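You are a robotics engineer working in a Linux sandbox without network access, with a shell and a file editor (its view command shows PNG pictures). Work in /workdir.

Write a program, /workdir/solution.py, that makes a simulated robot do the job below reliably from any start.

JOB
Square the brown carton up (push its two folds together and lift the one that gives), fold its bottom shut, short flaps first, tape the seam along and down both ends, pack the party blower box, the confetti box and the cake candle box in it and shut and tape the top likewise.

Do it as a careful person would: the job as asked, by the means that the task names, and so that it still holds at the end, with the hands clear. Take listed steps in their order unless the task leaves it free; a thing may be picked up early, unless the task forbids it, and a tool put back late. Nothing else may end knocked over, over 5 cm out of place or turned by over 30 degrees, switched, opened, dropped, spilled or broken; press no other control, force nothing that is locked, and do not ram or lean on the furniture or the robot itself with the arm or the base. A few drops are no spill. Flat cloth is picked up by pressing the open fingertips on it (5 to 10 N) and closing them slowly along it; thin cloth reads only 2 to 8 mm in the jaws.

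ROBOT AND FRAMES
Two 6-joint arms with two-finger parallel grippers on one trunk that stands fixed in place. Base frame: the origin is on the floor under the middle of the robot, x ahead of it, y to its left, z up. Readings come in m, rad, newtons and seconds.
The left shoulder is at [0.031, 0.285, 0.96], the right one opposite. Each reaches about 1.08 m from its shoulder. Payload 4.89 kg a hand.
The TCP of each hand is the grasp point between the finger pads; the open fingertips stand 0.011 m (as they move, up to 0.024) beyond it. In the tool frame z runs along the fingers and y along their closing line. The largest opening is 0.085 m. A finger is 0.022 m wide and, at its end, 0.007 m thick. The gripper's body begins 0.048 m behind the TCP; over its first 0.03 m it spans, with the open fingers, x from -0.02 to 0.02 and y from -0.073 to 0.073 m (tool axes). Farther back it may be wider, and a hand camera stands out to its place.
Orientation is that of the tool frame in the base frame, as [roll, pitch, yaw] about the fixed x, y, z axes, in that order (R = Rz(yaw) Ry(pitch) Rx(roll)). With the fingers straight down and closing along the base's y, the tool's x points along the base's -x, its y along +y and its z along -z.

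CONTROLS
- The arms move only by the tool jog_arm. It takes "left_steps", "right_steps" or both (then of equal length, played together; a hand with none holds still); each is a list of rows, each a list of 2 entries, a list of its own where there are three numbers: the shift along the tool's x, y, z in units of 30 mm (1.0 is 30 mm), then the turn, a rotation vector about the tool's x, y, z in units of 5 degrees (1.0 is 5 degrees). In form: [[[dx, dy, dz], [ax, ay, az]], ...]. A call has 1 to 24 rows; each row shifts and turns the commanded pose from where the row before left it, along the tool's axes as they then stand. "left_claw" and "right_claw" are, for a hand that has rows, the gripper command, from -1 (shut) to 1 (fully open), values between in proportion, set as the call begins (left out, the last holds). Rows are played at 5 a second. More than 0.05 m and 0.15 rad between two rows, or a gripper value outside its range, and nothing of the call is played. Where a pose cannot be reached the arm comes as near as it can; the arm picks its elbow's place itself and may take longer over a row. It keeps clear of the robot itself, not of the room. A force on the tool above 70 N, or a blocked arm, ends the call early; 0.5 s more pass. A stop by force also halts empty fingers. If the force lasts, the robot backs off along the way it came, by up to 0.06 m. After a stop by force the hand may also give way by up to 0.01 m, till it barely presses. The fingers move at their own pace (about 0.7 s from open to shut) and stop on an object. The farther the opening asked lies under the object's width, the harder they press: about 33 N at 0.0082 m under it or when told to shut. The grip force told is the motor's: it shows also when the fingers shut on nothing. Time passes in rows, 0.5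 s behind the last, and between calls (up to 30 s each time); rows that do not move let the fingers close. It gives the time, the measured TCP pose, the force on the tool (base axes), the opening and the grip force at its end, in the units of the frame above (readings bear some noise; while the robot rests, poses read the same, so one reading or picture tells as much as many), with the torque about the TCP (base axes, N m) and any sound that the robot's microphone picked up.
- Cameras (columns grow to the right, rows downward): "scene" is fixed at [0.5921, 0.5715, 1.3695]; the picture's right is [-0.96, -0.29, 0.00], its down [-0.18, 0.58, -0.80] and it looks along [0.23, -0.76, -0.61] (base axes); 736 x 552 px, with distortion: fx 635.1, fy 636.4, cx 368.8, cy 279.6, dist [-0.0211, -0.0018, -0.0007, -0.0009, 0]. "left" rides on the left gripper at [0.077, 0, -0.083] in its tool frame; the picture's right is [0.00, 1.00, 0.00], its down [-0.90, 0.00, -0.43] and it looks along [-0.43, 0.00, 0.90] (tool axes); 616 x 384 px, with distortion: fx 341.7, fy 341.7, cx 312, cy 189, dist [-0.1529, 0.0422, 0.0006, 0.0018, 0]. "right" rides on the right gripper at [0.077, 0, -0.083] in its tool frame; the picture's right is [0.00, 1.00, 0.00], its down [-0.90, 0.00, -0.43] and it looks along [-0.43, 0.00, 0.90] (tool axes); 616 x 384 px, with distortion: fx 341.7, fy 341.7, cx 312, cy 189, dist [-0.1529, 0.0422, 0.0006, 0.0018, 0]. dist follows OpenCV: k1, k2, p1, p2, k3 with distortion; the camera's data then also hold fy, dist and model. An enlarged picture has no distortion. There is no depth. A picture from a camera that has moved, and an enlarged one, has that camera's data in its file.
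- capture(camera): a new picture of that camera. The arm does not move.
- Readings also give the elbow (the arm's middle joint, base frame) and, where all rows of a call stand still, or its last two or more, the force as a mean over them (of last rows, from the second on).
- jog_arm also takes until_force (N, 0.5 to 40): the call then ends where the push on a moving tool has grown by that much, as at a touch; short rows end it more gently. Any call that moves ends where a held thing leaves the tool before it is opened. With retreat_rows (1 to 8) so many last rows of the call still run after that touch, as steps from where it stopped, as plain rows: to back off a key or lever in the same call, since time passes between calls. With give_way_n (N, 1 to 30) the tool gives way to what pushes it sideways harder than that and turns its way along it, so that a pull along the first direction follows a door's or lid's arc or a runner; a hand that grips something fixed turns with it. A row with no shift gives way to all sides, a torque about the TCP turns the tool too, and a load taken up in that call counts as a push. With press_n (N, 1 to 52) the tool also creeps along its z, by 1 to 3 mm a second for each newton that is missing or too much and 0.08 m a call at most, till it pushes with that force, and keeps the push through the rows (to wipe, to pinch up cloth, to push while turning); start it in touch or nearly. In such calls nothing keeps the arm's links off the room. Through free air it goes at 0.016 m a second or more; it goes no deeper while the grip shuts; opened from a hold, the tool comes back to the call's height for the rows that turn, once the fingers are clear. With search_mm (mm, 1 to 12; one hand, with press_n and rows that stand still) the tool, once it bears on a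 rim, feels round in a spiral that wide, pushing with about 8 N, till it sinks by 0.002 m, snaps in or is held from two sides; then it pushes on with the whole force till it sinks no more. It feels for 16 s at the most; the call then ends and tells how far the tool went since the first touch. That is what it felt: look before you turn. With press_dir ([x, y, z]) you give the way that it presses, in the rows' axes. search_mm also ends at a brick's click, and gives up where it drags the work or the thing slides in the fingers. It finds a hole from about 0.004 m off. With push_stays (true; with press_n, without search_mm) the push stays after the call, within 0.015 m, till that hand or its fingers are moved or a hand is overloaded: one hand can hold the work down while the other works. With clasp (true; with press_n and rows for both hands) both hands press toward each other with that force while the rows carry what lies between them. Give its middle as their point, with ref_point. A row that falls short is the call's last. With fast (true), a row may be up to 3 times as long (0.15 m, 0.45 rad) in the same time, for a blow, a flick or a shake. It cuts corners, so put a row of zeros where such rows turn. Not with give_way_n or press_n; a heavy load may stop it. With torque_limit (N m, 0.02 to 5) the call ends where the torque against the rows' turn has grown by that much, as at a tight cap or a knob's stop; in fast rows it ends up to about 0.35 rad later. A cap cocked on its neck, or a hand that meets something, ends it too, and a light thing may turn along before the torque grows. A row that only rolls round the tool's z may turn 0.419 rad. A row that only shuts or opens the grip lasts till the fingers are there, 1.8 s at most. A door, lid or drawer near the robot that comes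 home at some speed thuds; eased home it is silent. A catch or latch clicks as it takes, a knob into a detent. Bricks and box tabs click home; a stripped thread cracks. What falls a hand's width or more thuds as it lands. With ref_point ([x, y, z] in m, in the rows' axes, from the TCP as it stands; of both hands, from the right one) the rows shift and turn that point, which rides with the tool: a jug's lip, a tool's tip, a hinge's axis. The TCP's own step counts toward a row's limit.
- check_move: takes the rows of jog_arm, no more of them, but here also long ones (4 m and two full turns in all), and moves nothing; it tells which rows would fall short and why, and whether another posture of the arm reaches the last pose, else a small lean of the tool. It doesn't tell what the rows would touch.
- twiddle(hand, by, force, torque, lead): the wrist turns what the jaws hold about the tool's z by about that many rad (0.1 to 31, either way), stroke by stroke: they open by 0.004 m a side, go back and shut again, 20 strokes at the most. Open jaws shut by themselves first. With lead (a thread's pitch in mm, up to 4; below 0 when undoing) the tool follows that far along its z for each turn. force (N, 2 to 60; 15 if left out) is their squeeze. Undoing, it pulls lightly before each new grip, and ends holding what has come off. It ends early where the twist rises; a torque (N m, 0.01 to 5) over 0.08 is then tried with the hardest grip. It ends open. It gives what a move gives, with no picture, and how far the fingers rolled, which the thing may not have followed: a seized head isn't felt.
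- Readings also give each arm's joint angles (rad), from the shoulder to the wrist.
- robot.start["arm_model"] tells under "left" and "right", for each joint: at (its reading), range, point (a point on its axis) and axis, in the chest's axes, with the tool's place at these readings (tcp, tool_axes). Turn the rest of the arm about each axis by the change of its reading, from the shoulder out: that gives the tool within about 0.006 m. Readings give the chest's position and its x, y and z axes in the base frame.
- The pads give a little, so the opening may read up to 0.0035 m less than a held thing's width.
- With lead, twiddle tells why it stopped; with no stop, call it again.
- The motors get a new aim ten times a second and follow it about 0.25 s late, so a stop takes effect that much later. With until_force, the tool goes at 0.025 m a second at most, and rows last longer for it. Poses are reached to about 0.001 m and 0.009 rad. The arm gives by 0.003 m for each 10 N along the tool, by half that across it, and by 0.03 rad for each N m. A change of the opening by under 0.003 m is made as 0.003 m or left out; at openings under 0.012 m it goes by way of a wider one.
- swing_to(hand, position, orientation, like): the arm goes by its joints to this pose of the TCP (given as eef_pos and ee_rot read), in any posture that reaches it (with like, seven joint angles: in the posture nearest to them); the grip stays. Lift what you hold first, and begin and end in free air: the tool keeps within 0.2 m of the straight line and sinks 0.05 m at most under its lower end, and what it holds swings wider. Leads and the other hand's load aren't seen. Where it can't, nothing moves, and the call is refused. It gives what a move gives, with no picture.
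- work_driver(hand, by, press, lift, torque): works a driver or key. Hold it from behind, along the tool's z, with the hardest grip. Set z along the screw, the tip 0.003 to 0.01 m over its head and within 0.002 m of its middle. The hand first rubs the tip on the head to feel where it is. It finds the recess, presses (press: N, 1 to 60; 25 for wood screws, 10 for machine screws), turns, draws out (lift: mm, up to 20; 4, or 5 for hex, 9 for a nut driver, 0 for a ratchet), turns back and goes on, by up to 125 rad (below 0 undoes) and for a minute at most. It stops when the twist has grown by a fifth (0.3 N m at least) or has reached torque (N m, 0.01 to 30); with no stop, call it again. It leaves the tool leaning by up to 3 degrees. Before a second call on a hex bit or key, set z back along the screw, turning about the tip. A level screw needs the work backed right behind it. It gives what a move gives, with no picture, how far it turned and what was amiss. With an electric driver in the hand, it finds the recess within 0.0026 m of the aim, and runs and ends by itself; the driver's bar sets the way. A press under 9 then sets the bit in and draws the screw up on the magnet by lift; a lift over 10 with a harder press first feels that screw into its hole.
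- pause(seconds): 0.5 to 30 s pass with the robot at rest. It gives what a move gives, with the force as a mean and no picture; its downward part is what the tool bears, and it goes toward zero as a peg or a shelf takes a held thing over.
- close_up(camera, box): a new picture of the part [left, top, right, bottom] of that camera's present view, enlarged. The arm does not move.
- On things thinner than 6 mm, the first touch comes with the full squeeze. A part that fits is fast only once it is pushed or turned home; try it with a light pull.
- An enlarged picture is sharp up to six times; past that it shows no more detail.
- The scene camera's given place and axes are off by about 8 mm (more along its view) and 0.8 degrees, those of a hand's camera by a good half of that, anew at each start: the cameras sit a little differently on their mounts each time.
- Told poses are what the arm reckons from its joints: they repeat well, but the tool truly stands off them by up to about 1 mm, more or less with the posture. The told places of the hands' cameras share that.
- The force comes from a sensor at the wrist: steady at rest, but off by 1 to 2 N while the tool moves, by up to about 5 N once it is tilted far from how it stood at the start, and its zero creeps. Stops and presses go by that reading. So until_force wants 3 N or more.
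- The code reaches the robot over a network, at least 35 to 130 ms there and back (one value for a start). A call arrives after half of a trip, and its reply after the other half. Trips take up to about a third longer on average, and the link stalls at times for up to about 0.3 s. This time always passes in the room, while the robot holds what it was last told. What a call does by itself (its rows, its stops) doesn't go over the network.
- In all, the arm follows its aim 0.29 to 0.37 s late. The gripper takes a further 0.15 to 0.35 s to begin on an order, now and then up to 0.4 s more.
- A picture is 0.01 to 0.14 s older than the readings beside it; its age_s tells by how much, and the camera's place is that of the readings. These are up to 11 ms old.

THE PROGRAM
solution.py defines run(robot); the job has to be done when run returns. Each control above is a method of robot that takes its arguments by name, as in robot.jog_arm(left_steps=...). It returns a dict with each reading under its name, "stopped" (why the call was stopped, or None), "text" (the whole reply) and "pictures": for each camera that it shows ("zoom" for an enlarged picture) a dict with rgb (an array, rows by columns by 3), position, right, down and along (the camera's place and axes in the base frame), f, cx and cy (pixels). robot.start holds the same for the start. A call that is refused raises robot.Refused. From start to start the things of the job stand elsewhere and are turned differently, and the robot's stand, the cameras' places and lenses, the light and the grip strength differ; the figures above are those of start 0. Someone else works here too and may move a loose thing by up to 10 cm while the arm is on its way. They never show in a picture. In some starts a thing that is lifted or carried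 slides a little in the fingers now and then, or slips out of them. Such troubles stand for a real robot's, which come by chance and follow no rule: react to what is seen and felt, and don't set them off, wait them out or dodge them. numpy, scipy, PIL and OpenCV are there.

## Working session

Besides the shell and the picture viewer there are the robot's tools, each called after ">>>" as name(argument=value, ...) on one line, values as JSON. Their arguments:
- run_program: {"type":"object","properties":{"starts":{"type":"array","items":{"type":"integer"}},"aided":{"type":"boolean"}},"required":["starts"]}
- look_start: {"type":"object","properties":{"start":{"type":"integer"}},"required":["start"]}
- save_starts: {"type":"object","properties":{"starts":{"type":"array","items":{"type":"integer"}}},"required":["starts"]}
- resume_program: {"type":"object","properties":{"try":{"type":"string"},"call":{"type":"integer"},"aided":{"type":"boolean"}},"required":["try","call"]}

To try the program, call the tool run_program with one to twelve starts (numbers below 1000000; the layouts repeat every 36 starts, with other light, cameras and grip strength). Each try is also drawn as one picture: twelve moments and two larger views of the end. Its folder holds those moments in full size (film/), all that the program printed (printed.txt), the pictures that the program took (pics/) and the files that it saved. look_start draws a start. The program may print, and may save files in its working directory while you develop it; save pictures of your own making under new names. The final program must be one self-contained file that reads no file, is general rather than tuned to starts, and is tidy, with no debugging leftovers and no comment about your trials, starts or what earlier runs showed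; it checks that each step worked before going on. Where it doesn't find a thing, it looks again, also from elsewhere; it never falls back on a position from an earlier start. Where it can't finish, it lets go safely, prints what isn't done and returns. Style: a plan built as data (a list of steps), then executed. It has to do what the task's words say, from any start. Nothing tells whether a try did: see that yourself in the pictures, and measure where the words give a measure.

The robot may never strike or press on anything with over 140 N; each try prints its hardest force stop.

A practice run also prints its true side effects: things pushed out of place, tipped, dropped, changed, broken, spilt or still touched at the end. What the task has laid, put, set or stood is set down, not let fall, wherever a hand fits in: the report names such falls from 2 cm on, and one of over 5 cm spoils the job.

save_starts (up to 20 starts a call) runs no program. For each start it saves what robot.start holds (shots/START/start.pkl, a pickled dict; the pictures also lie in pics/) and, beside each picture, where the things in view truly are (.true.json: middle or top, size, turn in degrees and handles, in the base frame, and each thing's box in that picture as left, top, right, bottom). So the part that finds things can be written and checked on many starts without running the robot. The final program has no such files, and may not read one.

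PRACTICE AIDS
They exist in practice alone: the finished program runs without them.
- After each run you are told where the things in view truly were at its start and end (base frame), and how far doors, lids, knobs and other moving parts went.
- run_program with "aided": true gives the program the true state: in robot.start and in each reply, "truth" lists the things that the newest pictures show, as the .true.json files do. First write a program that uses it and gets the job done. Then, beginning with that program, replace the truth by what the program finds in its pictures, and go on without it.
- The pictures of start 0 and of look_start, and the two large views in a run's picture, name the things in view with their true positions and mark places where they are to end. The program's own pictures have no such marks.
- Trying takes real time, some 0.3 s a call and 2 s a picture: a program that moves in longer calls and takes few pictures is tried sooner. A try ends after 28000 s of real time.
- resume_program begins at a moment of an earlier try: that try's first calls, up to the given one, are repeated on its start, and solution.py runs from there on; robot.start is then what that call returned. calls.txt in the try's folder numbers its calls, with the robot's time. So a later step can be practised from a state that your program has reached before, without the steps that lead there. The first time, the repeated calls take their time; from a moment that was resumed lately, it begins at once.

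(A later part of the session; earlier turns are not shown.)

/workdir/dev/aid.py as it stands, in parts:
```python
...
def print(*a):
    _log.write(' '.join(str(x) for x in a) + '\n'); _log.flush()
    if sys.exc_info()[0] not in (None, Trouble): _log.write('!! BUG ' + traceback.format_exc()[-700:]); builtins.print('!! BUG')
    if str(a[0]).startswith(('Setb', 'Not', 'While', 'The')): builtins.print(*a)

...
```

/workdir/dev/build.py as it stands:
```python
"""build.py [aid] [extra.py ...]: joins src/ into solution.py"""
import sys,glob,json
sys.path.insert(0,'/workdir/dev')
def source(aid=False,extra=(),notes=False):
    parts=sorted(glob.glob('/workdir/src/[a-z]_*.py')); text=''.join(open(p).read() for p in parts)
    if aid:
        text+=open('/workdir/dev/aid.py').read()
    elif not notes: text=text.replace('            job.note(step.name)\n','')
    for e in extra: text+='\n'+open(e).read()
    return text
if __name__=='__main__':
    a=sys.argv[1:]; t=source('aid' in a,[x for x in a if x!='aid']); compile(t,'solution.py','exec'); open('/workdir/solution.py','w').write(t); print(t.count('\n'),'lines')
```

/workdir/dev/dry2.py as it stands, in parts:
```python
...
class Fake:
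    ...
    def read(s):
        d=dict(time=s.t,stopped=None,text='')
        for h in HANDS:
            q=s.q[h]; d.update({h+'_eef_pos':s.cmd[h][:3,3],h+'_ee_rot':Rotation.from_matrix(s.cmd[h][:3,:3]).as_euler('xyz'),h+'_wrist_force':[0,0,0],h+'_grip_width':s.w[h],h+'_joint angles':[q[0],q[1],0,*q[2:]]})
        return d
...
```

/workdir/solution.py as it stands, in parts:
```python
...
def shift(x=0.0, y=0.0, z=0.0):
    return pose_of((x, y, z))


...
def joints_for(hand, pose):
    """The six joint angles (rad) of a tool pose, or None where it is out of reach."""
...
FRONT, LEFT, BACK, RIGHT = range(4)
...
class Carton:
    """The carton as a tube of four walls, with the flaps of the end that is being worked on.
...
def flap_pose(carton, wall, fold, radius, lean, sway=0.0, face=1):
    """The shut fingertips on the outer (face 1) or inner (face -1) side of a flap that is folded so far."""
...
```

View /workdir/v/e.png

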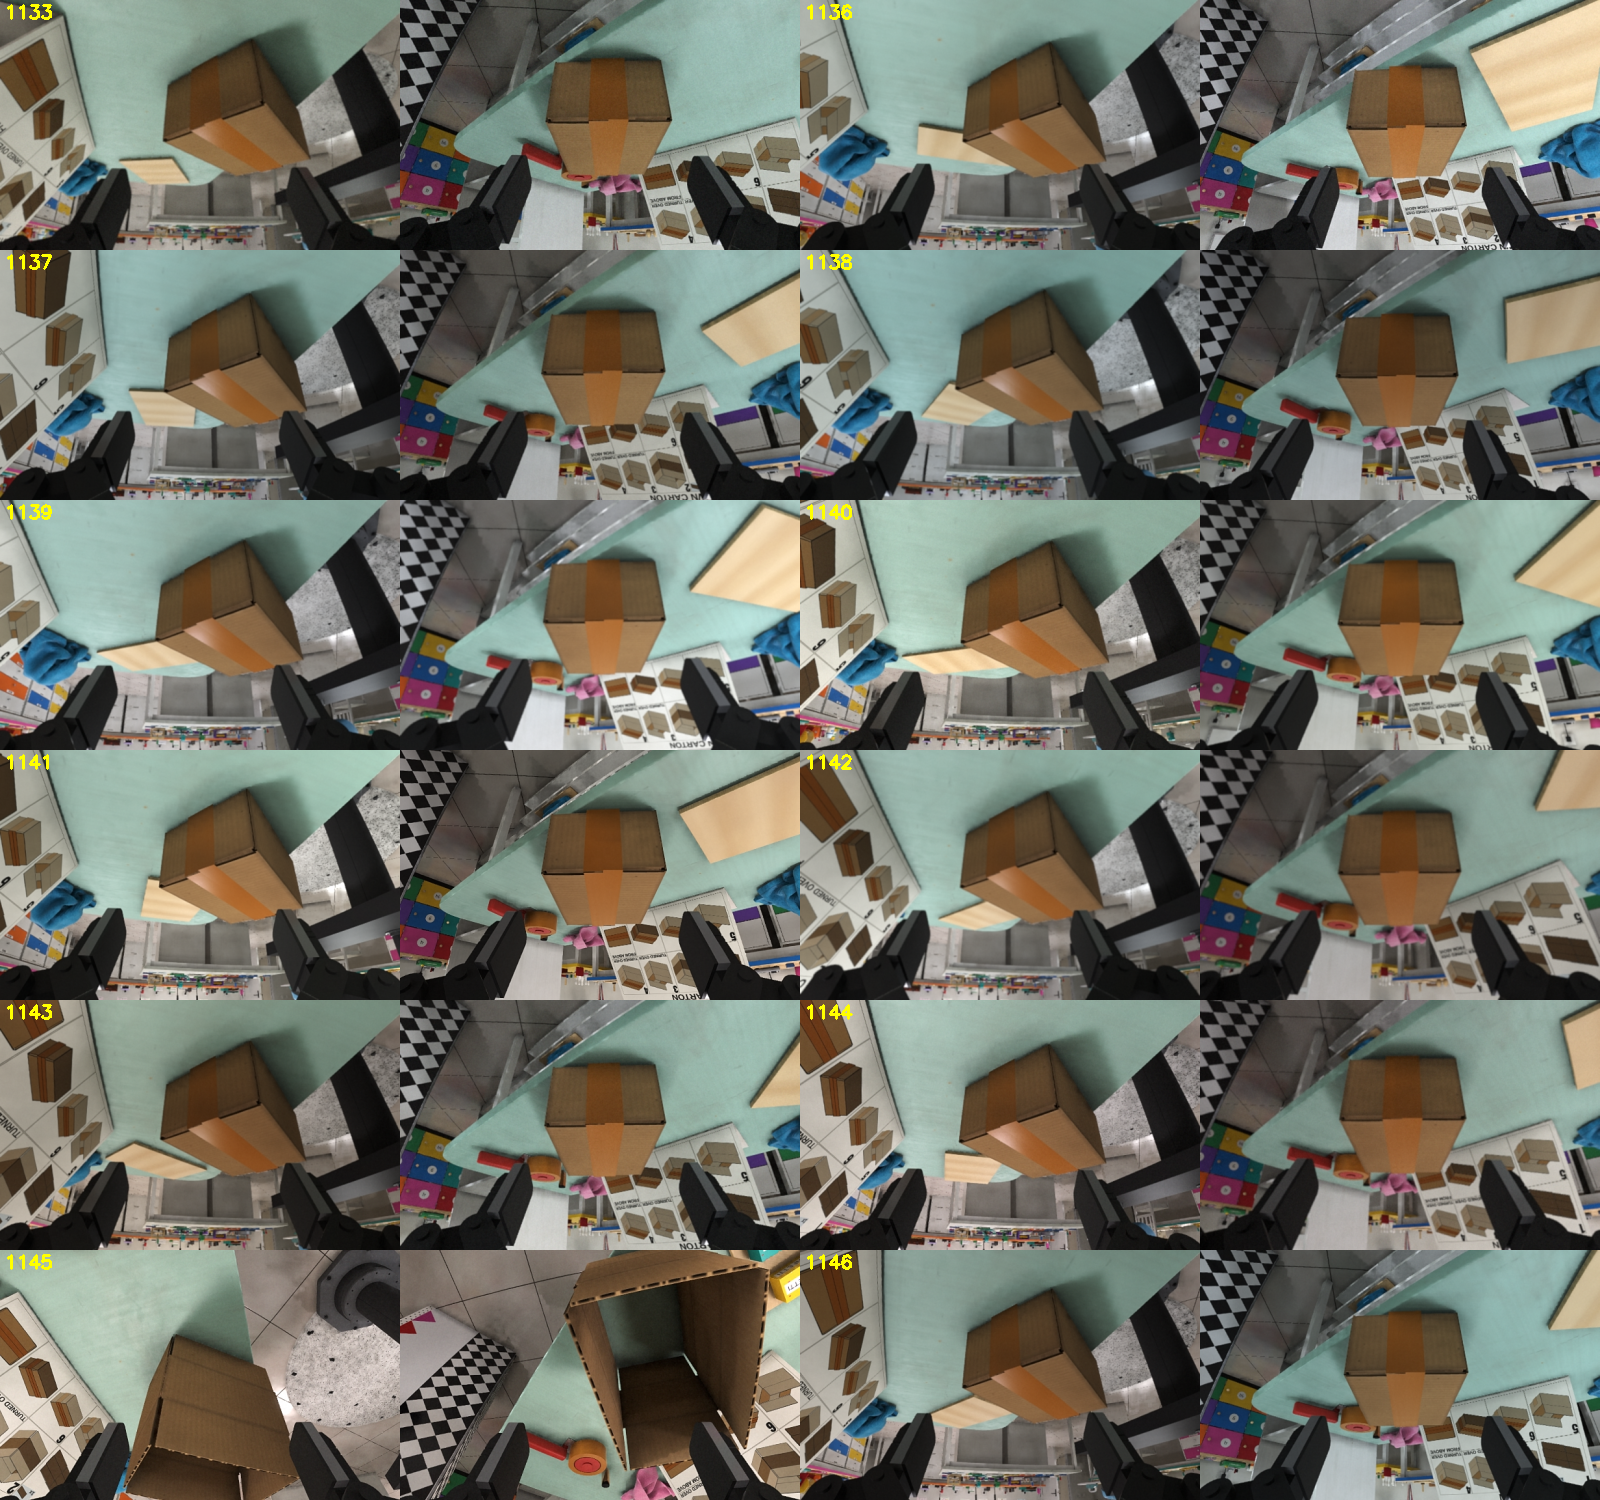

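```bash
cd /workdir && cat > /tmp/t7.py <<'E'
import glob,cv2,numpy as np
rows=[]
for d in sorted(glob.glob('/workdir/runs/073_*')):
    if d.endswith('1145'): continue
    P=sorted(glob.glob(d+'/pics/*.png')); k=next(i for i,p in enumerate(P[:-1]) if i>12 and 'left' in p and 'left' not in P[i-1] and 'left' not in P[i+1])
    def pink(f):
        h=cv2.cvtColor(cv2.imread(f)[20:220,220:400],cv2.COLOR_BGR2HSV); return ((h[...,0]>148)&(h[...,0]<170)&(h[...,1]>130)&(h[...,2]>50)).sum()
    box=next((f for f in P[::-1] if 'right' in f and pink(f)>1500),P[-19])
    ims=[cv2.resize(cv2.imread(f)[:,90:526],(266,234),interpolation=cv2.INTER_AREA) for f in (P[k-1],P[k],box)]
    cv2.putText(ims[0],d[-4:],(4,18),0,0.6,(0,255,255),2); rows.append(np.hstack(ims))
rows+=[rows[0]*0]*(len(rows)%2)
cv2.imwrite('/workdir/v/m.png',np.vstack([np.hstack(rows[i:i+2]) for i in range(0,len(rows),2)]))
E
timeout 40 python3 /tmp/t7.py; cat > /tmp/t8.py <<'E'
exec(open('/workdir/dev/data.py').read())
for x,y in((0.788,-0.216),(0.778,-0.216),(0.768,-0.2)):
    c=Carton(x,y,51.0,corner=88.0,lying=False); p=flap_pose(c,RIGHT,-22,0.058,3)
    print(x,y,[None if (j:=joints_for('right',q)) is None else round(float(j[2]),2) for q in(p@shift(z=-0.045),p)])
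E
timeout 20 python3 /tmp/t8.py; cmp solution.py dev/solution_073.py && cmp solution.py runs/073_start1146/solution.py && echo same
```

```text
0.788 -0.216 [None, 0.47]
0.778 -0.216 [0.36, 0.56]
0.768 -0.2 [0.45, 0.62]
same
```

View /workdir/v/m.png

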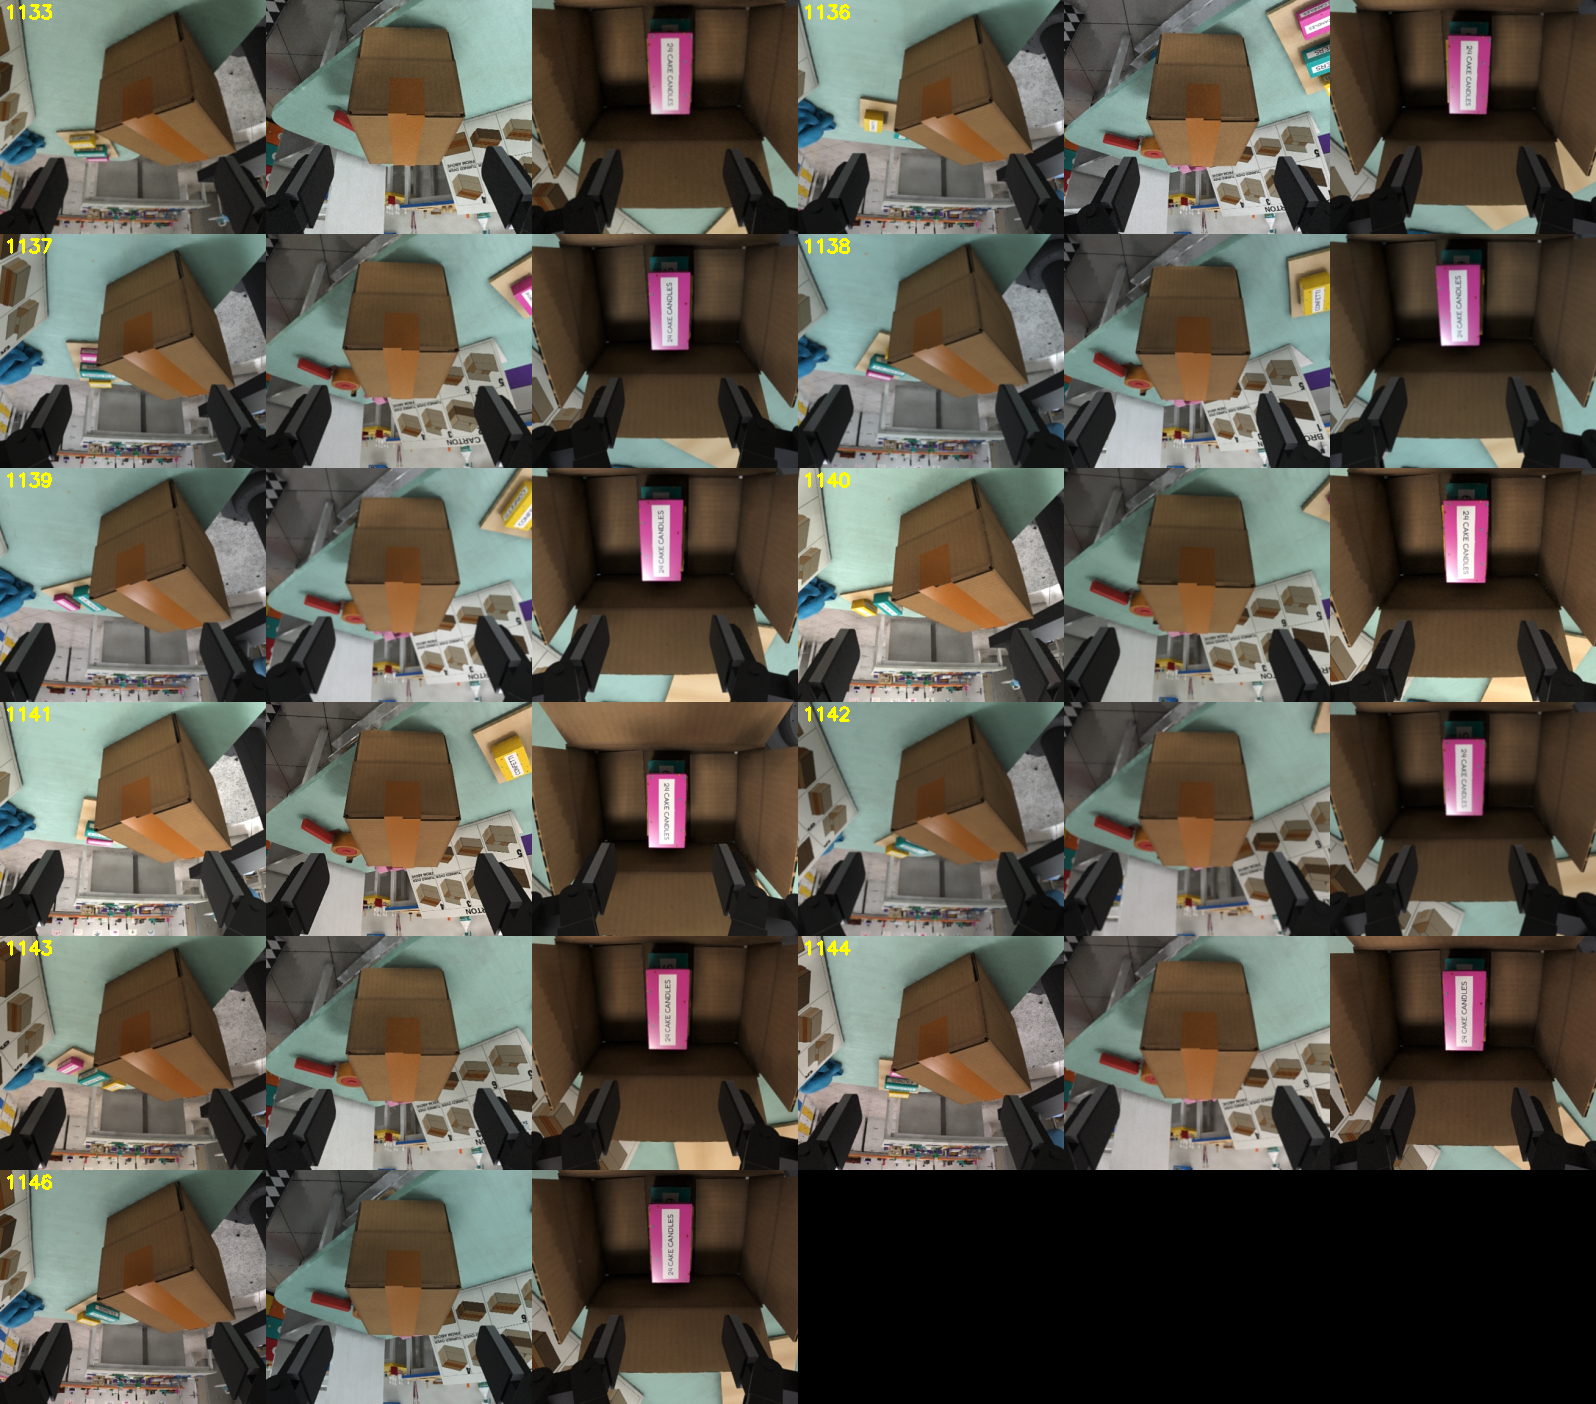

